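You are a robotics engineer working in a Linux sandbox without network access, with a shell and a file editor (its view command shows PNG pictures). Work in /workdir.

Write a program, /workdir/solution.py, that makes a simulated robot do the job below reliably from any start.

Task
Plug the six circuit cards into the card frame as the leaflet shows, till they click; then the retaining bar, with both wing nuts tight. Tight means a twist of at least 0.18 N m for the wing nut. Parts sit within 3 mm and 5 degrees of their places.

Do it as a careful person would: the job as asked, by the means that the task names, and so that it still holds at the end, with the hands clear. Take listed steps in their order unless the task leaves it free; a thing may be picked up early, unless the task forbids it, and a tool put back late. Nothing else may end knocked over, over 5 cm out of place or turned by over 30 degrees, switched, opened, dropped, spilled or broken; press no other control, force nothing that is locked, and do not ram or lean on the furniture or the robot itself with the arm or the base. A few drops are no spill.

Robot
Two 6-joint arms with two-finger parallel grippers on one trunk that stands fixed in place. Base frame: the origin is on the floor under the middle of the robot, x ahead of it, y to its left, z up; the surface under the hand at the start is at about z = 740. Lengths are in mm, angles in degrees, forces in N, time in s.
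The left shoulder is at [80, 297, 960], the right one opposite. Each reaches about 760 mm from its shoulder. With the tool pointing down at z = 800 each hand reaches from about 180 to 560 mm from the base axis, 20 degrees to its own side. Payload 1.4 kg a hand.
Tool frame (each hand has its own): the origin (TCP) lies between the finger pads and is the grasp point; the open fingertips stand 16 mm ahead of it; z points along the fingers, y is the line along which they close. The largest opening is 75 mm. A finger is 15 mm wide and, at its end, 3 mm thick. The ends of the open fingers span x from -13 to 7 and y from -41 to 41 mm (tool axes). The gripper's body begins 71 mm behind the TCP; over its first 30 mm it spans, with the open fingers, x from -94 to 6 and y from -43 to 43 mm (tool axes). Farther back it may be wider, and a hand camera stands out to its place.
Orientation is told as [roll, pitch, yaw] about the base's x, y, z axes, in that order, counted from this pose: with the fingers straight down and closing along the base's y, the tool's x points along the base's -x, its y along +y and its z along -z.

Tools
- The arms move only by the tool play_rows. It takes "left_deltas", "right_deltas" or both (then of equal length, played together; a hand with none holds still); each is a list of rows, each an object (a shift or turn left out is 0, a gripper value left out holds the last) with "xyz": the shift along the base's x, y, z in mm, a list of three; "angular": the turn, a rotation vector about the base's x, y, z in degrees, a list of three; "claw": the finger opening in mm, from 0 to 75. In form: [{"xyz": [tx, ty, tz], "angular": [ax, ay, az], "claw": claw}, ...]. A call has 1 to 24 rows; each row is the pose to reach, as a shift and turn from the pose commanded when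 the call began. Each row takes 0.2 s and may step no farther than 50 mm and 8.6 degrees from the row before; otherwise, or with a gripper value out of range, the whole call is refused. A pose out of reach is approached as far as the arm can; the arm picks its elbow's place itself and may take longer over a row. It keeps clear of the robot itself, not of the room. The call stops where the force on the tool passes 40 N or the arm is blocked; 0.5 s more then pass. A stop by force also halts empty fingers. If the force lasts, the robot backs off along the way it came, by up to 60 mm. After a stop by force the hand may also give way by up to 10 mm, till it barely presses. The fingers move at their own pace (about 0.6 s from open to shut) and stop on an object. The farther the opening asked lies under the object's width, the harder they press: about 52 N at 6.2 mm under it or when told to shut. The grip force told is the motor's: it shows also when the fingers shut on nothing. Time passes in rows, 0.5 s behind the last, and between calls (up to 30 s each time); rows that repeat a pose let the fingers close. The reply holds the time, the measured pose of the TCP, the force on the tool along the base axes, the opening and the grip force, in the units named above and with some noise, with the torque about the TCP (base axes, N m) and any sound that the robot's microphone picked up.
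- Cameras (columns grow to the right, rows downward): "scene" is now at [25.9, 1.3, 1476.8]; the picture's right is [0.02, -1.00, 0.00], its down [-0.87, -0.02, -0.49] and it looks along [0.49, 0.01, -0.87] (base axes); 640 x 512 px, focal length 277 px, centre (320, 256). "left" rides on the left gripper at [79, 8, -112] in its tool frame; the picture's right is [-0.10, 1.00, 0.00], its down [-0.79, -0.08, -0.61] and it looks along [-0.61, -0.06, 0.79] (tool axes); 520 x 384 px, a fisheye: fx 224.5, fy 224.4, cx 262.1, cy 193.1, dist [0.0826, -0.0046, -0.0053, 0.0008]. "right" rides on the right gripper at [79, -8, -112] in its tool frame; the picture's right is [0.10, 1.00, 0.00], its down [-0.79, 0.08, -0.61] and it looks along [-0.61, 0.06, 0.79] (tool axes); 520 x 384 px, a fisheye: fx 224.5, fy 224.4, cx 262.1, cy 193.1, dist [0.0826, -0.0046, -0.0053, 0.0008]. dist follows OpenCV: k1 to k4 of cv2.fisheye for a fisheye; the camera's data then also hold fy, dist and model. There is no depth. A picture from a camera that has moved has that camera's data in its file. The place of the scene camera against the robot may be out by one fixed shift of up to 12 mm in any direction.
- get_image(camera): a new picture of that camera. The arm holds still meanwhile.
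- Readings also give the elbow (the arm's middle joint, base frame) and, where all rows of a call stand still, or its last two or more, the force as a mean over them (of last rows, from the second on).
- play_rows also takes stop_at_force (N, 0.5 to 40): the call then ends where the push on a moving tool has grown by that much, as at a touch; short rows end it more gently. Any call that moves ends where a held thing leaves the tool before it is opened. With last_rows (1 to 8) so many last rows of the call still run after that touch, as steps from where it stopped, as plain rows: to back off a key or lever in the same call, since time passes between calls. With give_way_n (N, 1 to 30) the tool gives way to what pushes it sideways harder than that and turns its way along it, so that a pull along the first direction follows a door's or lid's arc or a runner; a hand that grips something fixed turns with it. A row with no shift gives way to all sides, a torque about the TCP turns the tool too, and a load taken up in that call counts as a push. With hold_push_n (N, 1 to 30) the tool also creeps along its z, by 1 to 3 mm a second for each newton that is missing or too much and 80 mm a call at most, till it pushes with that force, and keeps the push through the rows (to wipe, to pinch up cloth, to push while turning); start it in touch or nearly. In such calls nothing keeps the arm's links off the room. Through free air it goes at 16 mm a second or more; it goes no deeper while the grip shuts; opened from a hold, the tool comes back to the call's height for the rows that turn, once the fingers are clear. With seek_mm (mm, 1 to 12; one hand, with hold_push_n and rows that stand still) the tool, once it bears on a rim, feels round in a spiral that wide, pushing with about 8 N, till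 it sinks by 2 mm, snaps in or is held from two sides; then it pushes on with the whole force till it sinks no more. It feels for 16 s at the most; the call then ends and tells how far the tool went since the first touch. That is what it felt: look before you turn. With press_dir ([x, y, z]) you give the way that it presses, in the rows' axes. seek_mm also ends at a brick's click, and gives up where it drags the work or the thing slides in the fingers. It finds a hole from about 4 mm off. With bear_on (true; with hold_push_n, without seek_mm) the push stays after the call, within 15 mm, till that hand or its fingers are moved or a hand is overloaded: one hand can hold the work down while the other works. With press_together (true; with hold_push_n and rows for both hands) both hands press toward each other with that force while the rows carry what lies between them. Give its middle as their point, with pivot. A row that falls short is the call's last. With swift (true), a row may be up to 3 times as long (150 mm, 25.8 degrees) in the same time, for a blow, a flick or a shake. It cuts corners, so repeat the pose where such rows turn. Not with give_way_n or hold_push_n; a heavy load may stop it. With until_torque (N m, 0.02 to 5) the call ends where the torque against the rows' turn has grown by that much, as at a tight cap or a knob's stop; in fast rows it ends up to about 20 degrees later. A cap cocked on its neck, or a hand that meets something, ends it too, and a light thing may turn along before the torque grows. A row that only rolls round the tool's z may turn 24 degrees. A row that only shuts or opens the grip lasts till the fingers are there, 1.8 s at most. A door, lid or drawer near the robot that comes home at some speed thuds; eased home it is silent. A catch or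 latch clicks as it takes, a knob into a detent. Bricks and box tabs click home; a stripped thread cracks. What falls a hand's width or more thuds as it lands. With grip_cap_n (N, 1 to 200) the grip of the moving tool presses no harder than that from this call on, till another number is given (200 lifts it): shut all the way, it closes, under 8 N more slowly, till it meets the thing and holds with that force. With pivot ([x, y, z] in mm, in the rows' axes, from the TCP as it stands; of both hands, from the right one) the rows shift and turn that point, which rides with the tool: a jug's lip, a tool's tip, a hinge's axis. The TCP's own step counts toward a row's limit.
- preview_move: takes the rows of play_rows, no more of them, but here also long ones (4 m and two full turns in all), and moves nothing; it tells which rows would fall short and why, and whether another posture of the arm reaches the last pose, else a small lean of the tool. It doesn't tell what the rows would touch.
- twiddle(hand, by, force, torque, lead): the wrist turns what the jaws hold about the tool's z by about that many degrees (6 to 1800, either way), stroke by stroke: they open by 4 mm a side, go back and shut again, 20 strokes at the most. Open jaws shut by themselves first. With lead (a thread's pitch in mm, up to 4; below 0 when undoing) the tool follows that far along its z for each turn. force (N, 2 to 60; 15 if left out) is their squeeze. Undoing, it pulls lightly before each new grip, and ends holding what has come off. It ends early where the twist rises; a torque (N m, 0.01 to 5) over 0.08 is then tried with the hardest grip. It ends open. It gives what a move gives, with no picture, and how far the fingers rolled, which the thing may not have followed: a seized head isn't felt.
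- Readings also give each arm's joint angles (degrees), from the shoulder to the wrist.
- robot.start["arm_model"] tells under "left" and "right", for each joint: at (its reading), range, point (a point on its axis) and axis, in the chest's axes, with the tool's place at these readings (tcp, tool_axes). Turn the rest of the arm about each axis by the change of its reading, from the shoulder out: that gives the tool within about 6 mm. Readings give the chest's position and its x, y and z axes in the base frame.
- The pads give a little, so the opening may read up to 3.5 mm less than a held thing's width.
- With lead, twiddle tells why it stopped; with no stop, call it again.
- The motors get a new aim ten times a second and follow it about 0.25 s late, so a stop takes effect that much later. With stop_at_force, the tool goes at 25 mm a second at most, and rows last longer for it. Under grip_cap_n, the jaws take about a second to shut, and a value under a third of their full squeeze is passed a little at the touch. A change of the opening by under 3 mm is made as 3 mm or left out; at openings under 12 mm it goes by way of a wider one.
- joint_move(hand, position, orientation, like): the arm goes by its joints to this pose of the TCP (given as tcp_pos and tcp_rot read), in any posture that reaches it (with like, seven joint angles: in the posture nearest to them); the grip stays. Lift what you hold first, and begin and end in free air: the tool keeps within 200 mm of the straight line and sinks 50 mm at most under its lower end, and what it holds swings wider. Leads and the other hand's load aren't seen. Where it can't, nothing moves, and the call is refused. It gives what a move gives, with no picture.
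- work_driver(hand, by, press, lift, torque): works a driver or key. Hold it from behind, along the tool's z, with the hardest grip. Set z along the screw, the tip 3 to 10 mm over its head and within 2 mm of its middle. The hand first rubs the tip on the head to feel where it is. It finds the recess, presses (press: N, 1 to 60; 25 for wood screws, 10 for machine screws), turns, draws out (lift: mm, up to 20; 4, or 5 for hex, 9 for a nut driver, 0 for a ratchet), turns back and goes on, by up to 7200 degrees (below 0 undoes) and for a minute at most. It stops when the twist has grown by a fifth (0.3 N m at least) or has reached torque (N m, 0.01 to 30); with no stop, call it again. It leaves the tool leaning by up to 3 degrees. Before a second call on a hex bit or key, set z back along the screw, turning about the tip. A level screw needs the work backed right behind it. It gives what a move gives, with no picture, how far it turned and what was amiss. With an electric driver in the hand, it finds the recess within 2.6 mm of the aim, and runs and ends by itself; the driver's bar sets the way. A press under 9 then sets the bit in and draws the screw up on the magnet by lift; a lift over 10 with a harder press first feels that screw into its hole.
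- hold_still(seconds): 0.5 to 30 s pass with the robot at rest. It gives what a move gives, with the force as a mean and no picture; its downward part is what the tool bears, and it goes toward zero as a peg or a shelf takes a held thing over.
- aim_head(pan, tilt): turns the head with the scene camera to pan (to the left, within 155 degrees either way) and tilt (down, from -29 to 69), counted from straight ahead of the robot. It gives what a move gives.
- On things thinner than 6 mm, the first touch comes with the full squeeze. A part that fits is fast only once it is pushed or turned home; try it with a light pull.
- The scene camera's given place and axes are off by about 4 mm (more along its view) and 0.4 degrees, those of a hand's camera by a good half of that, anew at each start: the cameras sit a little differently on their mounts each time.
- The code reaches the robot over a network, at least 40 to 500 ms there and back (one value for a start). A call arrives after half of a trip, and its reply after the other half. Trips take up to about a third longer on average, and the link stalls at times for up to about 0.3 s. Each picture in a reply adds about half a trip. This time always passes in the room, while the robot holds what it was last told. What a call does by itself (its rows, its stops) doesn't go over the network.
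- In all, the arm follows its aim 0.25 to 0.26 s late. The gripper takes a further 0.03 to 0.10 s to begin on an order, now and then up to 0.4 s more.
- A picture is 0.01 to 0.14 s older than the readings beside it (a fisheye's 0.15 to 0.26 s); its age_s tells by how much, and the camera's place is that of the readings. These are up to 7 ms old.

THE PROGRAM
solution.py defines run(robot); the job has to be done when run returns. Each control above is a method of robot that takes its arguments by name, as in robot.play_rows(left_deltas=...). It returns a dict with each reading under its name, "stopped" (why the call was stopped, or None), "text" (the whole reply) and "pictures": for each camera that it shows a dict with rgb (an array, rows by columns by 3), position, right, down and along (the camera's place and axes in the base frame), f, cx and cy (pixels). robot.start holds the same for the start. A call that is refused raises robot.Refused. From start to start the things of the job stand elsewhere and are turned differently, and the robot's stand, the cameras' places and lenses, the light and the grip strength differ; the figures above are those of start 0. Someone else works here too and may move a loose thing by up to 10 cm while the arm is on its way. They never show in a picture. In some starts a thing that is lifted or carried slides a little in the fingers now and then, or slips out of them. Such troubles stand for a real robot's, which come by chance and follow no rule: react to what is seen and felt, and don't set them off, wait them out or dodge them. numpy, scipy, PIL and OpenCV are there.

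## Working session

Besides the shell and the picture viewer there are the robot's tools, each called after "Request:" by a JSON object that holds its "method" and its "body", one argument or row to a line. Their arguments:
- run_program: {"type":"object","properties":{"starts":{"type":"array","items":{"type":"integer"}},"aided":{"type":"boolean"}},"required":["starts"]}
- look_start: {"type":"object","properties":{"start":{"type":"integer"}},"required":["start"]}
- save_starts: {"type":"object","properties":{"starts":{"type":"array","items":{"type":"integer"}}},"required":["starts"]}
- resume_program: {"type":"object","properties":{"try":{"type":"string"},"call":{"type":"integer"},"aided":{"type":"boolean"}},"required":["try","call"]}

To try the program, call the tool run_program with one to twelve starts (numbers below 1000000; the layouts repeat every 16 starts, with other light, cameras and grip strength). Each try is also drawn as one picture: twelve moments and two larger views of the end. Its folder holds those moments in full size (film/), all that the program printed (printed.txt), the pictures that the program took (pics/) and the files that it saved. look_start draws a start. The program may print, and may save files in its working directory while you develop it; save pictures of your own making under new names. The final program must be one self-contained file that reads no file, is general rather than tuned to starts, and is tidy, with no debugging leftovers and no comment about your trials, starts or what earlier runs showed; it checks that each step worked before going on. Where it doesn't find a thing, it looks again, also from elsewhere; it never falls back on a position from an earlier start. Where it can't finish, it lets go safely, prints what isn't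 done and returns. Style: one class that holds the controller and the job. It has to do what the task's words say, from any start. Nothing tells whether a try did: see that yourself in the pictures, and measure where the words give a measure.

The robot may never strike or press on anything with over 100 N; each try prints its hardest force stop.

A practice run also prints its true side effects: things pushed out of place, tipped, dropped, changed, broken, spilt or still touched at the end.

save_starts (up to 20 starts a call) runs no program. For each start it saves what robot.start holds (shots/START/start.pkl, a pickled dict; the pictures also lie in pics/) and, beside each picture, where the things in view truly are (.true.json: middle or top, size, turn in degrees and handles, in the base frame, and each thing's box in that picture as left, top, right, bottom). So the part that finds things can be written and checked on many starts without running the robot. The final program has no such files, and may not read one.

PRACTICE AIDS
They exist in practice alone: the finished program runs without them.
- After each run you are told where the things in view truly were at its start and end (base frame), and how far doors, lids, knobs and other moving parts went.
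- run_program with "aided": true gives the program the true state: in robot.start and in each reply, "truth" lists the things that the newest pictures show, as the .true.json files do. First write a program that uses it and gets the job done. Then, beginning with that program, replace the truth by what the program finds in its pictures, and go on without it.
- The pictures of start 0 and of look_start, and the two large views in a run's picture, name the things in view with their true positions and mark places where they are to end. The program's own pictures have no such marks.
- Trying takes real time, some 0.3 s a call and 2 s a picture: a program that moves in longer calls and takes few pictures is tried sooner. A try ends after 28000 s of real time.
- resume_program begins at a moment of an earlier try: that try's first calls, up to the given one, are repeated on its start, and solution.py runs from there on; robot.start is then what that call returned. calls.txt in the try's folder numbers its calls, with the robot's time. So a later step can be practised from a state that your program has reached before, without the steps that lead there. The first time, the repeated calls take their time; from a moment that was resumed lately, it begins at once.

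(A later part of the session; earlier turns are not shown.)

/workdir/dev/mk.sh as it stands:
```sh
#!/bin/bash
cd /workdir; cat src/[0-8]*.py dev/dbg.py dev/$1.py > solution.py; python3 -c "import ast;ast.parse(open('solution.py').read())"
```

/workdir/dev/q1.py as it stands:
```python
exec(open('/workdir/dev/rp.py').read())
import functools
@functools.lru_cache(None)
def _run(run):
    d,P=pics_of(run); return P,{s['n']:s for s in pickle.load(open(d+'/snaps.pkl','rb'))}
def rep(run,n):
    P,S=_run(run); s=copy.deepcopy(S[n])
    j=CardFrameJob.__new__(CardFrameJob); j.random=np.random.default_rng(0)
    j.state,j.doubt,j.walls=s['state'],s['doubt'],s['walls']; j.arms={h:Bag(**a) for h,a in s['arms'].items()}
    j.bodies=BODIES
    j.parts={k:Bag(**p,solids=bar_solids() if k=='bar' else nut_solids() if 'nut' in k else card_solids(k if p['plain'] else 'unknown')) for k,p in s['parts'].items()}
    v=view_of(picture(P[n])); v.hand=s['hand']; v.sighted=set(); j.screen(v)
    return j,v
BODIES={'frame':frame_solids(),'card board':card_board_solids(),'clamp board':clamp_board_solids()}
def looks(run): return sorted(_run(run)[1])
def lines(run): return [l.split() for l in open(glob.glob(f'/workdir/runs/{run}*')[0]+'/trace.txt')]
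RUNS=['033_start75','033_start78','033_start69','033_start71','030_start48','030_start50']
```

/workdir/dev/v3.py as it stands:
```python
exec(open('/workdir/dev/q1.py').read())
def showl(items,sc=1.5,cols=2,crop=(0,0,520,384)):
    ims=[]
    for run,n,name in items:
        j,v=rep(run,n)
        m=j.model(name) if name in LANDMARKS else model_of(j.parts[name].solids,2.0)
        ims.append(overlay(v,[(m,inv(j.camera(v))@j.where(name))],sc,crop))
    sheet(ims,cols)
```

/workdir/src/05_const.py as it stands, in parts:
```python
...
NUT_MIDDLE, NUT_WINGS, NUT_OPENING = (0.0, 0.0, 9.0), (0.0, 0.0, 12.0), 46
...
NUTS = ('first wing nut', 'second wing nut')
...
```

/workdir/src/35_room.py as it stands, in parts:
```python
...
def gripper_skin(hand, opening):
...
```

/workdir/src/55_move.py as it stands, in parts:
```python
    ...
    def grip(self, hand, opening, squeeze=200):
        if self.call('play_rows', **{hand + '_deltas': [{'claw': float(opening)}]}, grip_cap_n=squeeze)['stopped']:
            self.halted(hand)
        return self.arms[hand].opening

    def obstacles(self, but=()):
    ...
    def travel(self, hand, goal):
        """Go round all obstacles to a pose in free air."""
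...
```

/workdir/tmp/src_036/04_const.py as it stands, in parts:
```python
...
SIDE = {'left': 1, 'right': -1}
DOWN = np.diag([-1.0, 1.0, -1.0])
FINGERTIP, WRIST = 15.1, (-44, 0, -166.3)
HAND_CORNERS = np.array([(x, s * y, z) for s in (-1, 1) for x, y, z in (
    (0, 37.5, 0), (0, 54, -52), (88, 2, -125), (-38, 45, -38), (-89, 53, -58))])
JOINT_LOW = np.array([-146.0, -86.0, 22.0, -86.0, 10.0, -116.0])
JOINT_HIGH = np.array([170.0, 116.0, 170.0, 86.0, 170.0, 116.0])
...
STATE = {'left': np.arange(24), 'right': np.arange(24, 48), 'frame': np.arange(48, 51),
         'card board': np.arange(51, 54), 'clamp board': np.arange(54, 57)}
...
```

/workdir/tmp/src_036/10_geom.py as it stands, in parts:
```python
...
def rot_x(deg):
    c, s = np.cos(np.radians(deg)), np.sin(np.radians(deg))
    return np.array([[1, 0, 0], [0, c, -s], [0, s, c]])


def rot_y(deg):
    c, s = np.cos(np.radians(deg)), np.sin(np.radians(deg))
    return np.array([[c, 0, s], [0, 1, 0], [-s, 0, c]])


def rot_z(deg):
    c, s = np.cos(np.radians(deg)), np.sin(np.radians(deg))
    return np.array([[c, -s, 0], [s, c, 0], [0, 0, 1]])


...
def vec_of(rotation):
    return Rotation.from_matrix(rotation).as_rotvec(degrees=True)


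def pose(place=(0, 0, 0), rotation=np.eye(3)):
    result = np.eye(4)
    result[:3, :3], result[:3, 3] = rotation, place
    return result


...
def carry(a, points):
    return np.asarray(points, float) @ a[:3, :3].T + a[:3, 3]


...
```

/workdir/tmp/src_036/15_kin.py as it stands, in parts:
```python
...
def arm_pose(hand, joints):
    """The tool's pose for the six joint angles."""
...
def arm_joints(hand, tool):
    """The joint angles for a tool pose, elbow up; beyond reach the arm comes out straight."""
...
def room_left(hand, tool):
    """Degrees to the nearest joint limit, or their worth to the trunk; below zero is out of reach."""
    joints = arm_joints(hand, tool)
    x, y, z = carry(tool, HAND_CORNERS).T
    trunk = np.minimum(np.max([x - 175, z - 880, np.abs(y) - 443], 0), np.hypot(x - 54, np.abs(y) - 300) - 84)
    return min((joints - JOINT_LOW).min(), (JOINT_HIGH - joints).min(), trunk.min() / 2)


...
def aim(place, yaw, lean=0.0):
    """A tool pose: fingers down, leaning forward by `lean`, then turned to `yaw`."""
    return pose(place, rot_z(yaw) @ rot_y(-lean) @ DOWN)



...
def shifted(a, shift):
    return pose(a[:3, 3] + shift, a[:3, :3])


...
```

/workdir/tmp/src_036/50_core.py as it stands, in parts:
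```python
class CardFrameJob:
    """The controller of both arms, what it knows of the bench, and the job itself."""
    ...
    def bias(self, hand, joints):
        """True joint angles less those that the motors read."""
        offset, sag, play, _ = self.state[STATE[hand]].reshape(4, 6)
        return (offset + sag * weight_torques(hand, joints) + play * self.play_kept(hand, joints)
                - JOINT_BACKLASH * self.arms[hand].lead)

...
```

View /workdir/runs/037_start101/film.png

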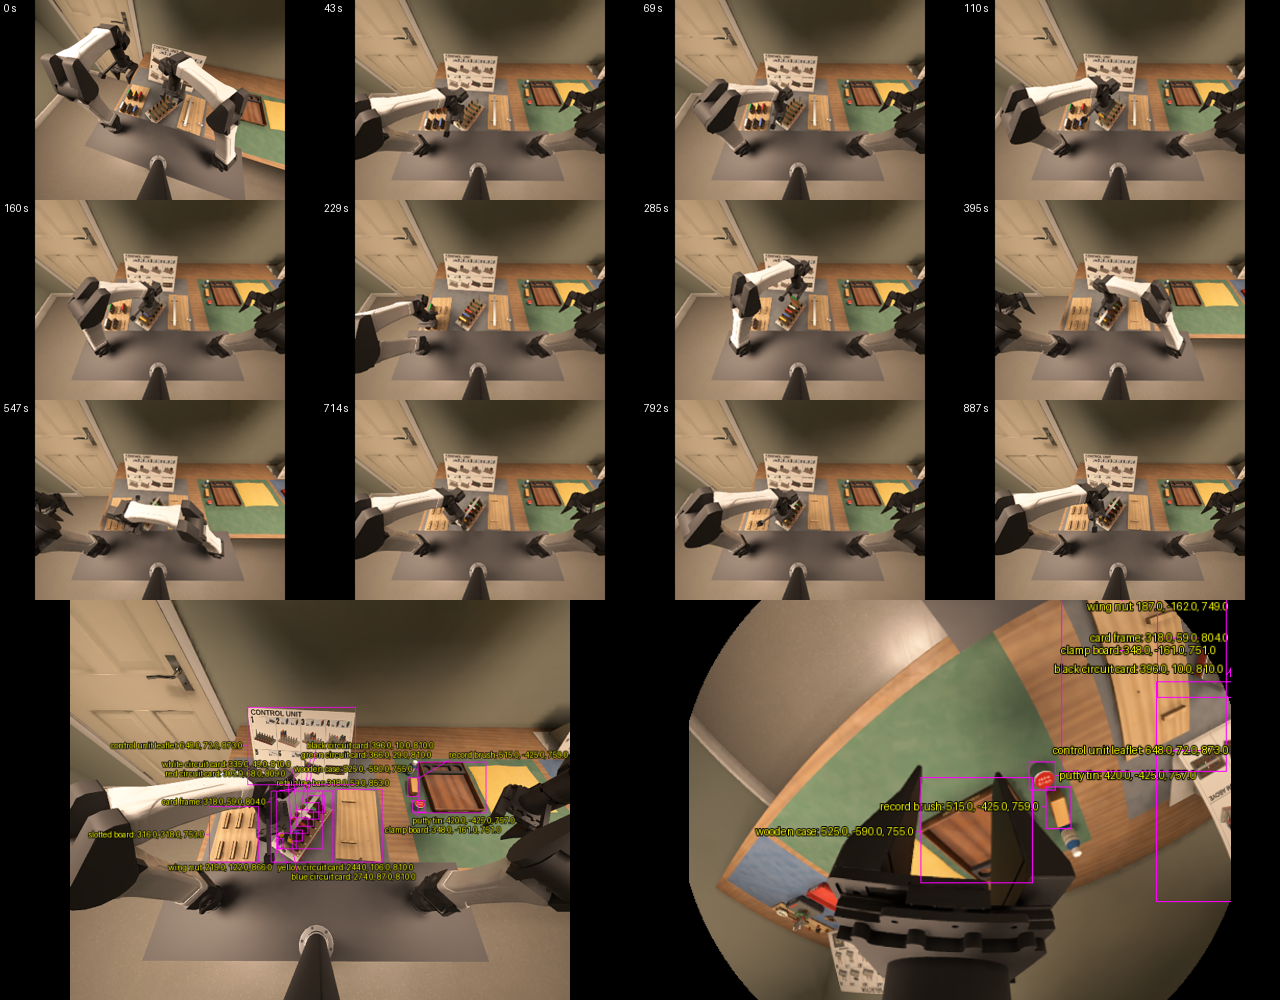

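```bash
cd /workdir && cat > dev/w7.py <<'E'
exec(open('/workdir/dev/v3.py').read())
def load(p):
    j=CardFrameJob.__new__(CardFrameJob); j.__dict__.update(pickle.load(open(p,'rb'))); j.trace=lambda *a: print(*a); return j
self=j=load('/workdir/runs/037_start101/before second wing nut.pkl'); name=NUTS[1]
where=j.where(name); print(carry(where,NUT_MIDDLE), carry(where,NUT_WINGS))
print({h:j.state[STATE[h]][:6] for h in SIDE})
for hand in SIDE:
  points, blocks = gripper_skin(hand, NUT_OPENING), self.obstacles(but=[name])
  for side, lean in product((1, -1), range(-55,56,10)):
    across = side * where[:3, 0]
    yaw, slant = np.degrees([np.arctan2(-across[0], across[1]), np.arcsin(across[2])])
    for share in (1,0):
        turn = rot_z(yaw) @ rot_x(share * slant) @ rot_y(-lean) @ DOWN
        tool = pose(carry(where, NUT_WINGS), turn) @ pose((-0.7, 0, 4 - FINGERTIP))
        q=arm_joints(hand,tool); jr=min((q-JOINT_LOW).min(),(JOINT_HIGH-q).min())
        rd=arm_pose(hand,q-j.bias(hand,q))
        x,y,z=carry(tool,HAND_CORNERS).T
        xr,_,zr=carry(rd,HAND_CORNERS).T
        P=carry(tool,points)
        if jr>-5: print(hand,side,lean,share,'yaw %.0f slant %.0f'%(yaw,slant),'joint room %.0f'%jr,'minx %.0f read %.0f'%(x[z<880].min(),xr[zr<880].min()),x.argmin(), 'skin',P[P[:,2]<860][:,0].min().round(), 'read tcp',rd[:3,3].round())
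E
python3 dev/w7.py; python3 - <<'E'
import pickle,glob
for f in glob.glob('/workdir/runs/028*/prev.pkl')[:1]:
    d=pickle.load(open(f,'rb'))
    for t,far,txt in d[:8]: print(t[:3,3],far,txt[:500])
E
```

```text
[ 173.73 -161.73  749.04] [ 174.92 -164.37  749.83]
{'left': array([ 1.59, -0.23, -0.49,  0.85,  0.26, -7.12]), 'right': array([-0.6 ,  0.85, -1.36,  3.95,  0.62, -0.7 ])}
left 1 5 0 yaw -59 slant 25 joint room 31 minx 122 read 138 2 skin 116.0 read tcp [ 182. -169.  765.]
left 1 15 1 yaw -59 slant 25 joint room 32 minx 72 read 70 2 skin 59.0 read tcp [ 177. -169.  761.]
left 1 15 0 yaw -59 slant 25 joint room 51 minx 111 read 108 2 skin 95.0 read tcp [ 181. -168.  765.]
left 1 25 1 yaw -59 slant 25 joint room 48 minx 71 read 69 2 skin 54.0 read tcp [ 177. -169.  761.]
left 1 25 0 yaw -59 slant 25 joint room 69 minx 102 read 98 2 skin 86.0 read tcp [ 180. -167.  765.]
left 1 35 1 yaw -59 slant 25 joint room 45 minx 74 read 70 2 skin 54.0 read tcp [ 176. -167.  760.]
left 1 35 0 yaw -59 slant 25 joint room 64 minx 95 read 91 2 skin 81.0 read tcp [ 179. -165.  764.]
left 1 45 1 yaw -59 slant 25 joint room 42 minx 79 read 75 2 skin 50.0 read tcp [ 175. -165.  759.]
left 1 45 0 yaw -59 slant 25 joint room 53 minx 91 read 87 2 skin 78.0 read tcp [ 178. -164.  763.]
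left 1 55 1 yaw -59 slant 25 joint room 41 minx 87 read 83 2 skin 24.0 read tcp [ 175. -163.  759.]
left 1 55 0 yaw -59 slant 25 joint room 44 minx 89 read 85 2 skin 74.0 read tcp [ 178. -162.  762.]
right 1 -55 1 yaw -59 slant 25 joint room 27 minx 147 read 149 1 skin 140.0 read tcp [ 180. -172.  754.]
right 1 -55 0 yaw -59 slant 25 joint room 33 minx 148 read 150 0 skin 149.0 read tcp [ 182. -170.  753.]
right 1 -45 1 yaw -59 slant 25 joint room 16 minx 141 read 144 2 skin 143.0 read tcp [ 181. -171.  757.]
right 1 -45 0 yaw -59 slant 25 joint room 26 minx 147 read 152 0 skin 149.0 read tcp [ 184. -169.  756.]
right 1 -35 1 yaw -59 slant 25 joint room 6 minx 134 read 138 2 skin 135.0 read tcp [ 180. -170.  760.]
right 1 -35 0 yaw -59 slant 25 joint room 19 minx 147 read 151 0 skin 149.0 read tcp [ 184. -167.  758.]
right 1 -25 1 yaw -59 slant 25 joint room -3 minx 127 read 131 2 skin 124.0 read tcp [ 179. -168.  763.]
right 1 -25 0 yaw -59 slant 25 joint room 15 minx 143 read 147 1 skin 147.0 read tcp [ 184. -164.  759.]
right 1 -15 0 yaw -59 slant 25 joint room 12 minx 138 read 142 1 skin 141.0 read tcp [ 184. -161.  761.]
right 1 -5 0 yaw -59 slant 25 joint room 11 minx 132 read 136 1 skin 135.0 read tcp [ 183. -157.  762.]
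right 1 5 0 yaw -59 slant 25 joint room 12 minx 122 read 130 2 skin 102.0 read tcp [ 181. -154.  762.]
right 1 15 0 yaw -59 slant 25 joint room 6 minx 111 read 113 2 skin 81.0 read tcp [ 178. -151.  761.]
right 1 25 0 yaw -59 slant 25 joint room -5 minx 102 read 103 2 skin 73.0 read tcp [ 176. -150.  759.]
right -1 -55 1 yaw 121 slant -25 joint room 34 minx 90 read 85 7 skin -6.0 read tcp [ 165. -155.  747.]
right -1 -55 0 yaw 121 slant -25 joint room 29 minx 73 read 71 9 skin 23.0 read tcp [ 167. -153.  748.]
right -1 -45 1 yaw 121 slant -25 joint room 42 minx 81 read 78 9 skin -10.0 read tcp [ 165. -155.  750.]
right -1 -45 0 yaw 121 slant -25 joint room 39 minx 71 read 69 9 skin 41.0 read tcp [ 167. -152.  750.]
right -1 -35 1 yaw 121 slant -25 joint room 31 minx 73 read 70 9 skin 11.0 read tcp [ 165. -154.  752.]
right -1 -35 0 yaw 121 slant -25 joint room 40 minx 71 read 68 9 skin 61.0 read tcp [ 169. -151.  753.]
right -1 -25 1 yaw 121 slant -25 joint room 21 minx 67 read 65 9 skin 33.0 read tcp [ 166. -154.  755.]
right -1 -25 0 yaw 121 slant -25 joint room 33 minx 72 read 70 9 skin 65.0 read tcp [ 170. -151.  755.]
right -1 -15 1 yaw 121 slant -25 joint room 11 minx 64 read 61 9 skin 46.0 read tcp [ 166. -155.  757.]
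right -1 -15 0 yaw 121 slant -25 joint room 26 minx 75 read 74 9 skin 72.0 read tcp [ 172. -151.  757.]
right -1 -5 1 yaw 121 slant -25 joint room 2 minx 62 read 60 9 skin 47.0 read tcp [ 168. -155.  760.]
right -1 -5 0 yaw 121 slant -25 joint room 20 minx 80 read 79 9 skin 81.0 read tcp [ 174. -152.  759.]
right -1 5 0 yaw 121 slant -25 joint room 15 minx 86 read 87 9 skin 89.0 read tcp [ 177. -153.  760.]
right -1 15 0 yaw 121 slant -25 joint room 12 minx 94 read 96 9 skin 98.0 read tcp [ 180. -155.  762.]
right -1 25 0 yaw 121 slant -25 joint room 10 minx 103 read 105 9 skin 113.0 read tcp [ 183. -159.  761.]
right -1 35 0 yaw 121 slant -25 joint room 11 minx 112 read 114 9 skin 128.0 read tcp [ 184. -162.  760.]
right -1 45 1 yaw 121 slant -25 joint room -5 minx 86 read 88 9 skin 89.0 read tcp [ 181. -169.  762.]
right -1 45 0 yaw 121 slant -25 joint room 8 minx 122 read 123 9 skin 136.0 read tcp [ 185. -165.  758.]
[330.         -51.39945861 946.10467077] 230 every row is in reach
[ 330.         -126.65496116  789.75909676] 170 right hand would fall short: row 2 (row 2: the arm would meet the robot's body; short by 74.0 mm and 0.0 degrees; no clear posture reaches the last pose from here)
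[ 330.         -403.41907068  940.12495507] 230 every row is in reach
[ 330.         -306.4048575   763.24524311] 180 right hand would fall short: row 2 (row 2: the arm would meet the robot's body; short by 60.0 mm and 0.0 degrees; no clear posture reaches the last pose from here)
[ 330.         -366.61843435  926.27182947] 230 right hand would fall short: row 2 (row 2: the arm would meet the robot's body; short by 53.0 mm and 0.0 degrees; no clear posture reaches the last pose from here)
[ 330.         -297.63381617  920.52254019] 230 right hand would fall short: row 2 (row 2: the arm would meet the robot's body; short by 56.0 mm and 0.0 degrees; no clear posture reaches the last pose from here)
[ 330.         -472.35255626  804.40776446] 230 every row is in reach
[ 330.         -426.26217352  927.68940857] 230 every row is in reach
```

```bash
cd /workdir && cat > dev/x42.py <<'E'
LOAD='/workdir/runs/037_start101/before second wing nut.pkl'
import re
def main(j):
    hand='right'; arm=j.arms[hand]
    j.travel(hand, aim((260,-165,850),-20,-10))
    for opening in (75,40,10):
        j.grip(hand,opening)
        for yaw,lean,roll in ((0,0,0),(0,-15,0),(0,-30,0),(-30,-15,0),(-30,-30,0),(-59,-15,0),(-59,-35,0),(-59,-35,15),(-59,-35,-15),(-59,-35,-30),(-59,-50,-30),(-90,-30,0),(-90,-30,-20),(121,35,0),(121,35,20),(150,35,0),(180,35,0),(30,-15,0),(30,-30,0)):
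            tool=pose((250,-165,755),rot_z(yaw)@rot_x(roll)@rot_y(-lean)@DOWN)
            rows=[{'xyz':(t[:3,3]-arm.command[:3,3]).tolist(),'angular':vec_of(t[:3,:3]@arm.command[:3,:3].T).tolist()} for t in (tool,shifted(tool,(-110,0,0)))]
            r=j.robot.preview_move(right_deltas=rows)['text']
            m=re.findall(r'row (\d): ([^;]*); short by ([\d.]+)',r)
            ok=[room_left(hand,shifted(tool,(-d,0,0)))>0 for d in range(0,111)]
            print(opening,yaw,lean,roll,'model x',250-ok.index(False) if False in ok else None,[(a,b[-22:],140+float(c)) for a,b,c in m] or r)
E
dev/mk.sh x42
```

```text
(no output)
```

Request:
{"method": "resume_program", "body": {
  "try": "037_start101",
  "call": 424,
  "aided": true
}}

```text
start 101: the program ran to its end; ended at 915 s after 63 calls; force stops 0; side effects: none; picture: runs/038_start101/film.png
truly, at the start (base frame, mm): card frame middle [304.0, 74.0, 804.0], turned -33.0 degrees; retaining bar middle [350.0, -126.0, 765.0], turned -4.0 degrees; yellow circuit card middle [346.0, 316.0, 789.0], turned -89.0 degrees; blue circuit card middle [228.0, 263.0, 789.0], turned -89.0 degrees; red circuit card middle [347.0, 271.0, 789.0], turned 91.0 degrees; white circuit card middle [225.0, 363.0, 789.0], turned -89.0 degrees; green circuit card middle [345.0, 366.0, 789.0], turned -89.0 degrees; black circuit card middle [226.0, 313.0, 789.0], turned -89.0 degrees; wing nut middle [187.0, -162.0, 749.0], turned 33.0 degrees; wing nut middle [269.0, -230.0, 756.0], turned 70.0 degrees; slotted board middle [316.0, 318.0, 753.0], turned -89.0 degrees; clamp board middle [348.0, -161.0, 751.0], turned -94.0 degrees; control unit leaflet middle [648.0, 72.0, 873.0], turned -94.0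 degrees
truly, at the end (base frame, mm): card frame middle [318.0, 59.0, 804.0], turned -32.0 degrees; retaining bar middle [318.0, 59.0, 853.0], turned -32.0 degrees; yellow circuit card middle [244.0, 106.0, 810.0], turned -32.0 degrees; blue circuit card middle [274.0, 87.0, 810.0], turned -32.0 degrees; red circuit card middle [305.0, 68.0, 809.0], turned -32.0 degrees; white circuit card middle [335.0, 49.0, 810.0], turned -32.0 degrees; green circuit card middle [366.0, 29.0, 810.0], turned -32.0 degrees; black circuit card middle [396.0, 10.0, 810.0], turned -32.0 degrees; wing nut middle [187.0, -162.0, 749.0], turned 33.0 degrees; wing nut middle [219.0, 122.0, 866.0], turned 33.0 degrees; clamp board middle [348.0, -161.0, 751.0], turned -94.0 degrees; putty tin middle [420.0, -425.0, 757.0], turned -100.0 degrees; slotted board middle [316.0, 318.0, 753.0], turned -89.0 degrees; record brush middle [515.0, -425.0, 759.0], turned -8.0 degrees; fluid bottle middle [605.0, -430.0, 782.0], turned -90.0 degrees; control unit leaflet middle [648.0, 72.0, 873.0], turned -94.0 degrees
40 0 0 0 model x 250 [('2', " meet the robot's body", 183.0)]
40 0 -15 0 model x 175 [('2', " meet the robot's body", 160.0)]
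40 0 -30 0 model x 175 [('2', " meet the robot's body", 149.0)]
40 -30 -15 0 model x 193 [('2', " meet the robot's body", 180.0)]
40 -30 -30 0 model x 193 [('2', " meet the robot's body", 170.0)]
40 -59 -15 0 model x 214 [('2', " meet the robot's body", 199.0)]
40 -59 -35 0 model x 207 [('2', " meet the robot's body", 189.0)]
40 -59 -35 15 model x 213 [('2', " meet the robot's body", 196.0)]
40 -59 -35 -15 model x 206 [('2', " meet the robot's body", 180.0)]
40 -59 -35 -30 model x 202 [('2', " meet the robot's body", 172.0)]
40 -59 -50 -30 model x 202 [('2', " meet the robot's body", 169.0)]
40 -90 -30 0 model x 229 [('2', " meet the robot's body", 210.0)]
40 -90 -30 -20 model x 222 [('2', " meet the robot's body", 198.0)]
40 121 35 0 model x 240 [('2', " meet the robot's body", 225.0)]
40 121 35 20 model x 209 [('2', " meet the robot's body", 196.0)]
40 150 35 0 model x 250 [('1', '(1 is at the shoulder)', 147.0)]
40 180 35 0 model x 250 [('1', '(1 is at the shoulder)', 189.0)]
40 30 -15 0 model x 193 [('2', " meet the robot's body", 180.0)]
40 30 -30 0 model x 193 [('2', " meet the robot's body", 170.0)]
10 0 0 0 model x 250 [('2', " meet the robot's body", 183.0)]
10 0 -15 0 model x 175 [('2', " meet the robot's body", 160.0)]
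10 0 -30 0 model x 175 [('2', " meet the robot's body", 149.0)]
10 -30 -15 0 model x 193 [('2', " meet the robot's body", 172.0)]
10 -30 -30 0 model x 193 [('2', " meet the robot's body", 163.0)]
10 -59 -15 0 model x 214 [('2', " meet the robot's body", 192.0)]
10 -59 -35 0 model x 207 [('2', " meet the robot's body", 180.0)]
10 -59 -35 15 model x 213 [('2', " meet the robot's body", 192.0)]
10 -59 -35 -15 model x 206 [('2', " meet the robot's body", 167.0)]
10 -59 -35 -30 model x 202 [('2', " meet the robot's body", 158.0)]
10 -59 -50 -30 model x 202 [('2', " meet the robot's body", 155.0)]
10 -90 -30 0 model x 229 [('2', " meet the robot's body", 207.0)]
10 -90 -30 -20 model x 222 [('2', " meet the robot's body", 189.0)]
10 121 35 0 model x 240 [('2', " meet the robot's body", 213.0)]
10 121 35 20 model x 209 [('2', " meet the robot's body", 184.0)]
10 150 35 0 model x 250 [('1', '(1 is at the shoulder)', 147.0)]
10 180 35 0 model x 250 [('1', '(1 is at the shoulder)', 189.0)]
10 30 -15 0 model x 193 [('2', " meet the robot's body", 174.0)]
10 30 -30 0 model x 193 [('2', " meet the robot's body", 163.0)]
```

```bash
cd /workdir && grep "^75" runs/038_start101/printed.txt; cat > dev/w8.py <<'E'
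exec(open('/workdir/dev/q1.py').read())
import re
D=[]
for f in glob.glob('/workdir/runs/028*/prev.pkl'):
    for t,far,txt in pickle.load(open(f,'rb')):
        m=re.findall(r'row (\d): ([^;]*); short by ([\d.]+)',txt)
        if len(m)==1 and m[0][0]=='2' and 'body' in m[0][1]: D.append((shifted(t,(-far+float(m[0][2]),0,0)),'old'))
for l in open('/workdir/runs/038_start101/printed.txt'):
    w=l.split()
    if w[0]=='75' and 'body' in l:
        yaw,lean,roll=map(float,w[1:4]); x=float(re.findall(r'([\d.]+)\)\]',l)[0])
        D.append((pose((x,-165,755),rot_z(yaw)@rot_x(roll)@rot_y(-lean)@DOWN),l[:20]))
def tr(C,tool):
    x,y,z=carry(tool,C).T
    t=np.minimum(np.max([x - 175, z - 880, np.abs(y) - 443], 0), np.hypot(x - 54, np.abs(y) - 300) - 84)
    return t.min(), t.argmin()%(len(C)//2)
for name,rows in (('old',((0, 37.5, 0), (0, 54, -52), (88, 2, -125), (-38, 45, -38), (-89, 53, -58))),('new',((0, 45, -40), (0, 54, -52), (88, 2, -125), (-38, 45, -38), (-89, 53, -58)))):
    C=np.array([(x,s*y,z) for s in (-1,1) for x,y,z in rows])
    r=np.array([tr(C,t) for t,_ in D]); print(name,len(D),np.percentile(r[:,0],[1,5,25,50,75,95,99]).round(1),np.bincount(r[:,1].astype(int)))
    for (t,tag),(a,b) in zip(D,r):
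        if tag!='old' or (b==0 and name=='old'): print('  ',tag,t[:3,3].round(),round(a,1),b)
E
python3 dev/w8.py
```

```text
75 0 0 0 model x 250 [('2', " meet the robot's body", 183.0)]
75 0 -15 0 model x 175 [('2', " meet the robot's body", 160.0)]
75 0 -30 0 model x 175 [('2', " meet the robot's body", 149.0)]
75 -30 -15 0 model x 193 [('2', " meet the robot's body", 189.0)]
75 -30 -30 0 model x 193 [('2', " meet the robot's body", 178.0)]
75 -59 -15 0 model x 214 [('2', " meet the robot's body", 213.0)]
75 -59 -35 0 model x 207 [('2', " meet the robot's body", 204.0)]
75 -59 -35 15 model x 213 [('2', " meet the robot's body", 211.0)]
75 -59 -35 -15 model x 206 [('2', " meet the robot's body", 195.0)]
75 -59 -35 -30 model x 202 [('2', " meet the robot's body", 189.0)]
75 -59 -50 -30 model x 202 [('2', " meet the robot's body", 186.0)]
75 -90 -30 0 model x 229 [('2', " meet the robot's body", 227.0)]
75 -90 -30 -20 model x 222 [('2', " meet the robot's body", 216.0)]
75 121 35 0 model x 240 [('2', " meet the robot's body", 241.0)]
75 121 35 20 model x 209 [('2', " meet the robot's body", 208.0)]
75 150 35 0 model x 250 [('1', '(1 is at the shoulder)', 147.0)]
75 180 35 0 model x 250 [('1', '(1 is at the shoulder)', 189.0)]
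75 30 -15 0 model x 193 [('2', " meet the robot's body", 189.0)]
75 30 -30 0 model x 193 [('2', " meet the robot's body", 180.0)]
old 451 [-51.9 -24.4  -4.8  -2.2  -0.1   3.9   8.5] [123 175  93  17  43]
   old [ 180. -184.  872.] -2.2 0.0
   old [ 159. -433.  847.] -4.6 0.0
   old [ 209. -123.  847.] -3.4 0.0
   old [ 173. -380.  876.] -3.7 0.0
   old [ 202. -297.  845.] -0.6 0.0
   old [172.  14. 876.] -4.3 0.0
   old [ 202. -205.  876.] -3.6 0.0
   old [ 156. -345.  957.] 1.8 0.0
   old [ 165. -425.  805.] -2.8 0.0
   old [ 202. -141.  840.] -0.3 0.0
   old [ 195. -263.  875.] -4.7 0.0
   old [180.  55. 864.] -3.1 0.0
   old [212. -25. 852.] 1.9 0.0
   old [ 208. -359.  843.] -2.5 0.0
   old [179. -49. 804.] 2.4 0.0
   old [ 146. -455.  869.] -5.2 0.0
   old [ 190. -298.  804.] 3.1 0.0
   old [204. -73. 872.] -4.8 0.0
   old [ 184. -122.  855.] -2.2 0.0
   old [ 170. -434.  779.] 4.2 0.0
   old [ 182. -239.  877.] -3.4 0.0
   old [ 202. -306.  859.] -1.6 0.0
   old [ 208. -308.  850.] 1.4 0.0
   old [206. -56. 866.] -5.4 0.0
   old [ 202. -291.  865.] -3.6 0.0
   old [ 206. -284.  858.] -4.6 0.0
   old [ 174. -181.  862.] -2.6 0.0
   old [ 207. -193.  863.] -5.5 0.0
   old [106. -20. 887.] 7.2 0.0
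   old [176. -41. 842.] -1.3 0.0
   old [ 184. -169.  867.] -2.3 0.0
   old [ 208. -264.  842.] -0.8 0.0
   old [ 204. -247.  837.] 1.9 0.0
   old [ 187. -197.  873.] -3.0 0.0
   old [ 196. -187.  871.] -3.9 0.0
   old [195. -52. 852.] 2.2 0.0
   old [195.  48. 837.] 0.3 0.0
   old [ 194. -312.  857.] -2.5 0.0
   old [ 158. -440.  850.] -4.2 0.0
   old [ 211. -369.  858.] -1.4 0.0
   old [ 205. -159.  869.] -5.0 0.0
   old [ 186. -245.  876.] -4.3 0.0
   old [ 135. -450.  813.] -8.6 0.0
   old [132. -54. 958.] 77.8 0.0
   old [ 214. -301.  839.] 1.7 0.0
   old [ 205. -108.  872.] -5.8 0.0
   old [ 205. -354.  841.] 0.6 0.0
   old [212.  78. 856.] 2.1 0.0
   old [184. -51. 852.] -2.4 0.0
   old [ 173. -414.  777.] 2.0 0.0
   old [ 202. -163.  840.] 0.9 0.0
   old [ 208. -263.  857.] -3.8 0.0
   old [ 190. -150.  873.] -2.9 0.0
   old [195. -86. 872.] -2.0 0.0
   old [175.   6. 778.] -11.1 0.0
   old [176.  84. 858.] -2.9 0.0
   old [206. -52. 861.] -5.8 0.0
   old [203. -75. 873.] -6.8 0.0
   old [ 179. -178.  834.] 4.0 0.0
   old [208.  16. 843.] 0.4 0.0
   old [ 212. -305.  854.] -0.3 0.0
   old [185. -25. 853.] -2.3 0.0
   old [176.  44. 869.] -4.1 0.0
   old [ 208. -421.  859.] 2.8 0.0
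   old [ 199. -334.  854.] -2.6 0.0
   old [212.  87. 842.] 0.5 0.0
   old [192.  12. 856.] -2.6 0.0
   old [ 196. -145.  868.] -5.2 0.0
   old [ 209. -234.  856.] -3.4 0.0
   old [189.  48. 832.] -2.1 0.0
   old [ 178. -473.  861.] -6.2 0.0
   old [ 184. -143.  838.] -1.4 0.0
   old [192.  32. 871.] -3.6 0.0
   old [ 163. -453.  843.] 1.6 0.0
   old [ 166. -446.  818.] -4.2 0.0
   old [140.  11. 936.] 56.3 0.0
   old [ 158. -469.  847.] -5.2 0.0
   old [ 202. -212.  785.] -1.9 0.0
   old [ 205. -113.  846.] -0.9 0.0
   old [ 205. -248.  847.] -0.9 0.0
   old [205.  59. 861.] 3.9 0.0
   old [ 172. -398.  794.] -3.4 0.0
   old [ 190. -146.  853.] -0.4 0.0
   old [ 182. -180.  863.] -2.6 0.0
   old [ 209. -361.  844.] -0.7 0.0
   old [ 192. -394.  852.] 5.4 0.0
   old [ 178. -109.  867.] -3.5 0.0
   old [ 173. -231.  775.] -8.7 0.0
   old [ 195. -140.  850.] -2.4 0.0
   old [ 202. -327.  867.] -4.8 0.0
   old [ 195. -380.  838.] 4.2 0.0
   old [ 165. -417.  811.] -3.2 0.0
   old [ 196. -140.  868.] -4.5 0.0
   old [ 184. -422.  803.] -3.3 0.0
   old [177.  32. 759.] -6.6 0.0
   old [ 213. -350.  834.] 2.0 0.0
   old [185.  71. 837.] -0.8 0.0
   old [209. 111. 858.] -3.0 0.0
   old [ 172. -390.  872.] -3.8 0.0
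   old [ 186. -470.  854.] -2.0 0.0
   old [ 199. -382.  862.] 0.5 0.0
   old [ 201. -133.  841.] 0.4 0.0
   old [ 168. -299.  922.] -3.5 0.0
   old [ 193. -148.  855.] -2.7 0.0
   old [202.  76. 846.] -0.8 0.0
   old [ 207. -436.  778.] -1.6 0.0
   old [ 199. -284.  817.] 0.5 0.0
   old [ 140. -431.  775.] -11.2 0.0
   old [ 150. -464.  824.] -5.2 0.0
   old [204. -69. 850.] -1.3 0.0
   old [ 193. -232.  870.] -4.0 0.0
   old [187. -23. 847.] -2.8 0.0
   old [187. -66. 820.] 0.3 0.0
   75 0 0 0 model x 250 [ 183. -165.  755.] 0.0 2.0
   75 0 -15 0 model x 1 [ 160. -165.  755.] -15.0 0.0
   75 0 -30 0 model x 1 [ 149. -165.  755.] -26.0 0.0
   75 -30 -15 0 model x [ 189. -165.  755.] -4.8 0.0
   75 -30 -30 0 model x [ 178. -165.  755.] -15.8 0.0
   75 -59 -15 0 model x [ 213. -165.  755.] -1.4 1.0
   75 -59 -35 0 model x [ 204. -165.  755.] -3.1 0.0
   75 -59 -35 15 model  [ 211. -165.  755.] -2.8 1.0
   75 -59 -35 -15 model [ 195. -165.  755.] -11.0 0.0
   75 -59 -35 -30 model [ 189. -165.  755.] -13.8 0.0
   75 -59 -50 -30 model [ 186. -165.  755.] -16.8 0.0
   75 -90 -30 0 model x [ 227. -165.  755.] -2.0 1.0
   75 -90 -30 -20 model [ 216. -165.  755.] -6.8 4.0
   75 121 35 0 model x  [ 241. -165.  755.] 0.2 4.0
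   75 121 35 20 model x [ 208. -165.  755.] -1.2 4.0
   75 30 -15 0 model x  [ 189. -165.  755.] -4.8 0.0
   75 30 -30 0 model x  [ 180. -165.  755.] -13.8 0.0
new 451 [-51.9 -24.3  -4.   -1.2   1.9  22.6  30.9] [ 84 180  99  45  43]
   75 0 0 0 model x 250 [ 183. -165.  755.] 0.0 2.0
   75 0 -15 0 model x 1 [ 160. -165.  755.] -4.6 0.0
   75 0 -30 0 model x 1 [ 149. -165.  755.] -6.0 0.0
   75 -30 -15 0 model x [ 189. -165.  755.] -1.3 1.0
   75 -30 -30 0 model x [ 178. -165.  755.] -2.2 0.0
   75 -59 -15 0 model x [ 213. -165.  755.] -1.4 1.0
   75 -59 -35 0 model x [ 204. -165.  755.] -1.9 1.0
   75 -59 -35 15 model  [ 211. -165.  755.] -2.8 1.0
   75 -59 -35 -15 model [ 195. -165.  755.] 0.1 1.0
   75 -59 -35 -30 model [ 189. -165.  755.] 6.5 0.0
   75 -59 -50 -30 model [ 186. -165.  755.] 3.2 3.0
   75 -90 -30 0 model x [ 227. -165.  755.] -2.0 1.0
   75 -90 -30 -20 model [ 216. -165.  755.] -6.8 4.0
   75 121 35 0 model x  [ 241. -165.  755.] 0.2 4.0
   75 121 35 20 model x [ 208. -165.  755.] -1.2 4.0
   75 30 -15 0 model x  [ 189. -165.  755.] -1.3 1.0
   75 30 -30 0 model x  [ 180. -165.  755.] -0.2 0.0
```

```bash
cd /workdir && grep -l "left the tool" runs/*/trace.txt; for d in runs/0[123]*; do n=$(grep -c "in hand" $d/trace.txt 2>/dev/null); [ "${n:-0}" -gt 0 ] && echo -n "$(basename $d):$n "; done; echo; sed -n '/SAVE before bar/,$p' runs/036_start93/trace.txt | cut -c1-220 | head -60; cat runs/036_start93/printed.txt | tail -5; sed -n 160,168p runs/036_start93/calls.txt | cut -c1-200
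```

```text
runs/024_start28/trace.txt
runs/030_start50/trace.txt
runs/035_start89/trace.txt
runs/036_start93/trace.txt
runs/037_start105/trace.txt
011_start0:3 011_start5:3 012_start0:1 013_start0:1 014_start0:1 015_start0:3 015_start5:3 016_start0:1 016_start5:1 018_start28:3 018_start30:3 019_start28:3 019_start30:4 020_start28:1 025_start30:1 026_start30:1 029_start48:1 029_start50:1 030_start48:7 030_start50:14 031_start48:4 032_start48:4 033_start69:9 033_start71:10 033_start75:6 033_start78:14 034_start81:13 034_start83:2 034_start89:7 034_start92:12 035_start89:7 036_start83:9 036_start88:11 036_start90:13 036_start93:6 037_start100:16 037_start101:9 037_start102:12 037_start103:17 037_start105:11 037_start107:12 037_start109:12 037_start110:16 037_start111:12 037_start96:11 037_start98:13 037_start99:27 
155 337s SAVE before bar 155 wall 330 cpu 17
155 337s grip bar 4.23 left 140.00 0
155 337s route 0.00 1 16
157 342s PIC left
157 342s sight clamp board q0.78 n543 [ 1.5 0.04 3.91 0.29 -0.61 0.35] 9.69
157 342s sight frame q0.76 n375 [-1.22 -0.38 0.12 -0.44 -0.13 0.02] 4.55
157 342s sight card board q0.00 n0 [0. 0. 0. 0. 0. 0.] 0.00
157 342s refit bar q0.54 n607 [-0.44 0.16 0.05 -0.03 -0.02 0.13]
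158 343s route 0.00 0 8
160 346s PIC left
160 346s sight clamp board q0.76 n345 [ 1.59 -2.74 1.43 -0.38 -0.41 0.22] 9.61
160 346s sight frame q0.77 n1126 [-2.33 -2.99 0.8 0.15 0.23 0.14] 14.79
160 346s sight card board q0.47 n101 [-0.01 -0.14 -0.25 -0.07 -0.01 0. ] 0.13
160 346s refit bar q0.70 n371 [ 0.52 0.22 -0. 0.01 -0.01 -0. ]
161 350s miss [[-0.1 0.29 0.65]] [-0.03 0.12 -0.07 -0.06 -0.14 -0.16]
162 350s PIC left
162 350s sight clamp board q0.78 n305 [-0.22 -0.28 0.19 -0.11 -0.02 0.18] 1.21
162 350s sight frame q0.77 n1069 [-1.17 -1.63 0.51 0.12 0.15 -0.09] 4.87
162 350s sight card board q0.30 n102 [-1.27 -1.03 2.05 0.35 -0.11 0.23] 5.19
162 350s refit bar q0.63 n239 [-0.17 0.04 0.17 -0.02 0.01 0.01]
162 350s miss [[0.36 0.21 0.23]] [-0.03 0.12 -0.07 -0.06 -0.14 -0.16]
162 350s at [-0.39 0.21 0.05 -0.06 -0.14 -0.04]
163 352s width 17.10
164 353s STOPPED stopped in row 7 (left hand): the held thing left the tool; the commanded pose is now the measured one
164 353s TEXT stopped in row 7 (left hand): the held thing left the tool; the commanded pose is now the measured one
164 353s cut
164 353s LOST LookupError('the bar has slipped')
Traceback (most recent call last):
  File "solution.py", line 2131, in run
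    main(job)
    ~~~~^^^^^
  File "solution.py", line 2137, in main
    j.work(); print('ALL DONE')
    ~~~~~~^^
  File "solution.py", line 2076, in work
    self.persist(*steps[0])
    ~~~~~~~~~~~~^^^^^^^^^^^
  File "solution.py", line 2052, in persist
    remedy(name)
    ~~~~~~^^^^^^
  File "solution.py", line 2031, in recover
    raise SystemError('no recovery yet')
SystemError: no recovery yet

164 353s END wall 345 cpu 18
    remedy(name)
    ~~~~~~^^^^^^
  File "solution.py", line 2031, in recover
    raise SystemError('no recovery yet')
SystemError: no recovery yet
160 346.4 s get_image
161 349.9 s play_rows
162 350.1 s get_image
163 351.5 s play_rows
164 353.4 s play_rows
```

```bash
cd /workdir && grep -h "in hand" runs/03[67]*/trace.txt | awk '{print}' | sed 's/.*in hand//; s/[][]//g' | awk '{m=sqrt($1*$1+$2*$2+$3*$3); a=sqrt($4*$4+$5*$5+$6*$6); if (m>2.5||a>5) print}' | head -40; echo; for d in runs/03[67]*; do awk -v d=$(basename $d) '/ refit /{s=$0; sub(/.*\[/,"",s); sub(/\].*/,"",s); split(s,v," "); m=sqrt(v[1]^2+v[2]^2+v[3]^2); if (m>4 && $0 !~ /nut/) print d, $0}' $d/trace.txt; done | cut -c1-150 | head -50
```

```text
  0.28 0.54 6.47 0.22 -1.34 0.08

036_start83 121 242s refit white q0.52 n87 [-10.73 -0.58 0.09 -0.52 9.51 -0.08]
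036_start88 145 345s refit black q0.59 n121 [ 4.39 0.44 -0.55 0.3 -3.94 0.25]
036_start90 115 244s refit green q0.63 n202 [-4.46 0.3 -1.73 0.47 4.76 0.46]
037_start100 60 144s refit yellow q0.65 n184 [ 4.54 -0.16 -0.01 -0.09 -3.3 -0.2 ]
037_start102 150 336s refit black q0.47 n120 [ 4.89 0.24 -0.97 0.1 -4.47 0.4 ]
037_start105 37 90s refit yellow q0.49 n123 [-5.38 -0.14 4.22 -0.38 6.4 0.41]
037_start105 136 282s refit black q0.58 n127 [ 5.93 -0.05 -0.9 -0. -5.5 -0.09]
037_start107 71 147s refit yellow q0.53 n151 [-4.53 -0.16 -0.84 -0.19 4.47 0.11]
037_start107 166 325s refit white q0.59 n116 [-5.93 -0.07 -0.37 -0.07 5.46 0.02]
037_start107 189 370s refit green q0.71 n72 [-4.23 -0.89 0.52 -0.46 2.7 0.2 ]
037_start107 226 443s refit black q0.79 n53 [-10.49 1.05 1.57 0.83 8.18 0.05]
037_start110 64 145s refit blue q0.71 n115 [ 8.87 0.06 1.1 0.14 -8.96 0.01]
037_start110 92 214s refit red q0.66 n73 [-7.27 2.01 1.16 1.16 4.32 -0.42]
037_start110 124 285s refit white q0.53 n157 [ 7.64 -0.27 4.19 -0.38 -11.75 0.37]
037_start110 221 506s refit green q0.53 n206 [-0.15 0.82 -4.59 0.06 1.98 -2.25]
037_start110 221 506s refit green q0.71 n207 [ 3.3 0.26 -6.25 -0.19 -1.34 -0.14]
037_start99 97 200s refit red q0.50 n116 [ 8.27 0.29 -0.07 0.23 -8.07 0.12]
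037_start99 123 251s refit white q0.47 n85 [-9.66 0.01 -0.16 0.02 8.6 -0.04]
```

```bash
cd /workdir && for r in 024_start28 030_start50 035_start89 037_start105; do echo "== $r"; grep -B7 -A9 "STOPPED.*left the tool" runs/$r/trace.txt | grep -v "sight\|TEXT\|PIC" | cut -c1-170; done; grep -n "in hand.* 6.47" runs/03[67]*/trace.txt; for d in runs/03[3-7]*; do awk -v d=$(basename $d) '/ refit /{s=$0; sub(/.*\[/,"",s); sub(/\].*/,"",s); split(s,v," "); if (v[3]<-1.5 && $0 !~ /nut/) print d, $0}' $d/trace.txt; done | cut -c1-150 | head -40
```

```text
== 024_start28
== 030_start50
320 620s TRUTH wing nut (524.0, -187.0, 776.0, 14.0, 90)
320 620s TRUTH wing nut (334.0, -308.0, 756.0, -123.0, 90)
320 620s refit first wing nut q0.84 n91 [ 0.02 -0.19 -0.35 -0.09 0.04 0. ]
320 620s in hand [ 0.24 0.03 0.32 0.02 -0.09 -0.03]
320 620s route -26.49 59 39
322 631s STOPPED stopped in row 14 (right hand): the held thing left the tool; the commanded pose is now the measured one
322 631s cut
322 631s LOST LookupError('the first wing nut has slipped')
Traceback (most recent call last):
  File "solution.py", line 1821, in persist
    if step(name):
       ~~~~^^^^^^
  File "solution.py", line 1801, in fasten
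    self.move_nut(name, *move)
== 035_start89
343 757s TRUTH wing nut (329.0, -181.0, 749.0, 137.0, 75)
343 757s refit second wing nut q0.58 n160 [ 0.76 0.18 0.32 0.48 -1.09 -0.08]
343 757s miss [[-1.14 -0.95 -0.37]] [-0.05 -0.14 0.11 -0.26 0.05 -0.11]
345 761s width0 31.90
345 761s at [ 0.25 -3.66 0.82 1.48 0.01 -1.46]
346 763s STOPPED stopped in row 1 (right hand): the held thing left the tool; the commanded pose is now the measured one
346 763s width 11.30
348 766s LOST LookupError('the second wing nut is not between the fingers')
348 766s route 0.00 0 6
350 769s TRUTH wing nut (330.0, -186.0, 749.0, 124.0, 74)
350 769s TRUTH wing nut (570.0, 150.0, 870.0, 32.0, 0)
== 037_start105
429 887s refit second wing nut q0.64 n160 [ 1.06 0.26 0.11 0.59 -2.01 -0.3 ]
429 887s miss [[1.97 0.2 0.97]] [-0.07 0.01 0.24 0.03 -0.19 -0.2 ]
431 891s width0 31.20
431 891s at [-0.27 -3.84 0.95 1.38 -0.03 -2.36]
432 891s STOPPED stopped in row 1 (right hand): the held thing left the tool; the commanded pose is now the measured one
432 891s width 17.90
435 896s LOST LookupError('the second wing nut is not between the fingers')
435 896s route 0.00 0 6
437 898s TRUTH wing nut (313.0, -194.0, 749.0, 44.0, 0)
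437 898s TRUTH wing nut (570.0, 150.0, 866.0, 27.0, 0)
runs/037_start110/trace.txt:516:221 506s in hand [ 0.28 0.54 6.47 0.22 -1.34 0.08]
033_start69 159 334s refit black q0.63 n219 [-1.9 0.54 -2.04 0.23 3.12 -0.05]
033_start71 254 513s refit black q0.42 n133 [ 4.72 -0.26 -2.54 -0.22 -5.04 0.03]
033_start75 92 183s refit red q0.75 n219 [ 0.33 -0.57 -1.56 -0.41 0.21 0.19]
033_start75 165 328s refit white q0.56 n239 [-3.01 0.17 -2.08 0.27 4.49 0.72]
034_start81 39 103s refit yellow q0.49 n127 [ 3.75 -0.12 -1.64 -0.2 -4.04 0.25]
034_start81 164 374s refit bar q0.76 n230 [-1.32 0.33 -2.81 -0.28 4.52 0.44]
036_start90 115 244s refit green q0.63 n202 [-4.46 0.3 -1.73 0.47 4.76 0.46]
036_start93 118 256s refit green q0.70 n207 [-2.48 0.27 -1.79 0.21 3.41 -0.32]
037_start100 29 78s refit yellow q0.72 n209 [ 2.35 -0.1 -1.96 -0.19 -2.72 -0.07]
037_start100 74 175s refit blue q0.73 n209 [-0.89 0.19 -1.58 0.12 1.38 -0.06]
037_start110 129 300s refit white q0.59 n192 [ 0.48 0.17 -1.54 0.17 -0.98 -0.14]
037_start110 221 506s refit green q0.53 n206 [-0.15 0.82 -4.59 0.06 1.98 -2.25]
037_start110 221 506s refit green q0.71 n207 [ 3.3 0.26 -6.25 -0.19 -1.34 -0.14]
```

```bash
cd /workdir && rm -rf tmp/src_037 && cp -r src tmp/src_037 && grep -n "squared\|\.width\|lean_for\|purchase\|\.axis\|room_left" src/*.py | cut -c1-170
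```

```text
src/15_kin.py:38:def room_left(hand, tool):
src/30_models.py:131:def squared(held, axis):
src/30_models.py:138:def lean_for(grip, tilt):
src/30_models.py:140:    held = squared(inv(grip), 0)
src/30_models.py:144:def purchase(held):
src/35_room.py:59:    room = play = min(room_left(hand, tool), room_left(hand, raised(tool, rise)))
src/55_move.py:24:            if arm.opening < part.width - 4.5:
src/55_move.py:102:                if room_left(hand, trial) > 2:
src/55_move.py:140:        if room_left(hand, goal) < -1:
src/55_move.py:179:            room_left(hand, start), (np.abs(arm_joints(hand, start) - joints) / JOINT_FRICTION).min()))
src/60_survey.py:37:            if (room_left(hand, view) > 6 and clearance(hand, points, view, blocks) > 18
src/65_hold.py:41:        if arm.opening > part.width - 4:
src/65_hold.py:44:        if abs(arm.opening - part.width) > 4:
src/65_hold.py:50:        part.pose = before = squared(part.pose, part.axis)
src/65_hold.py:65:            return raised(wanted(), height + (20 if room_left(hand, raised(wanted(), height + 20)) > 5 else 5))
src/65_hold.py:128:        tool = target @ inv(squared(inv(grip), part.axis))
src/70_cards.py:18:        put = costs(self.slot(colour), 62) + [2 * (room_left(hand, self.slot(colour, 125) @ grip) < 2)
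src/74_nuts.py:96:                room = min(room_left(hand, tool), room_left(hand, raised(tool, 30)))
src/74_nuts.py:99:                hold = 0 if lift is None else purchase(inv(raised(tool, lift)) @ where)
src/74_nuts.py:120:        held = squared(inv(grip), 0)
src/74_nuts.py:121:        miss, lean = lean_for(grip, tilt)
src/74_nuts.py:128:            room = room_left(hand, raised(where @ inv(held), 25))
src/74_nuts.py:146:            miss, lean = lean_for(grip, 0)
src/74_nuts.py:156:            return any(lean_for(grip, 0)[0] < 17 for _, grip in self.tip_grips(hand, name, where, (-35, -30, 40, 45)))
src/74_nuts.py:161:        firmest = max((purchase(inv(grip)) for _, _, grip in holds), default=0)
src/74_nuts.py:162:        holds = [hold for hold in holds if purchase(inv(hold[2])) >= min(firmest, 0.4)]
```

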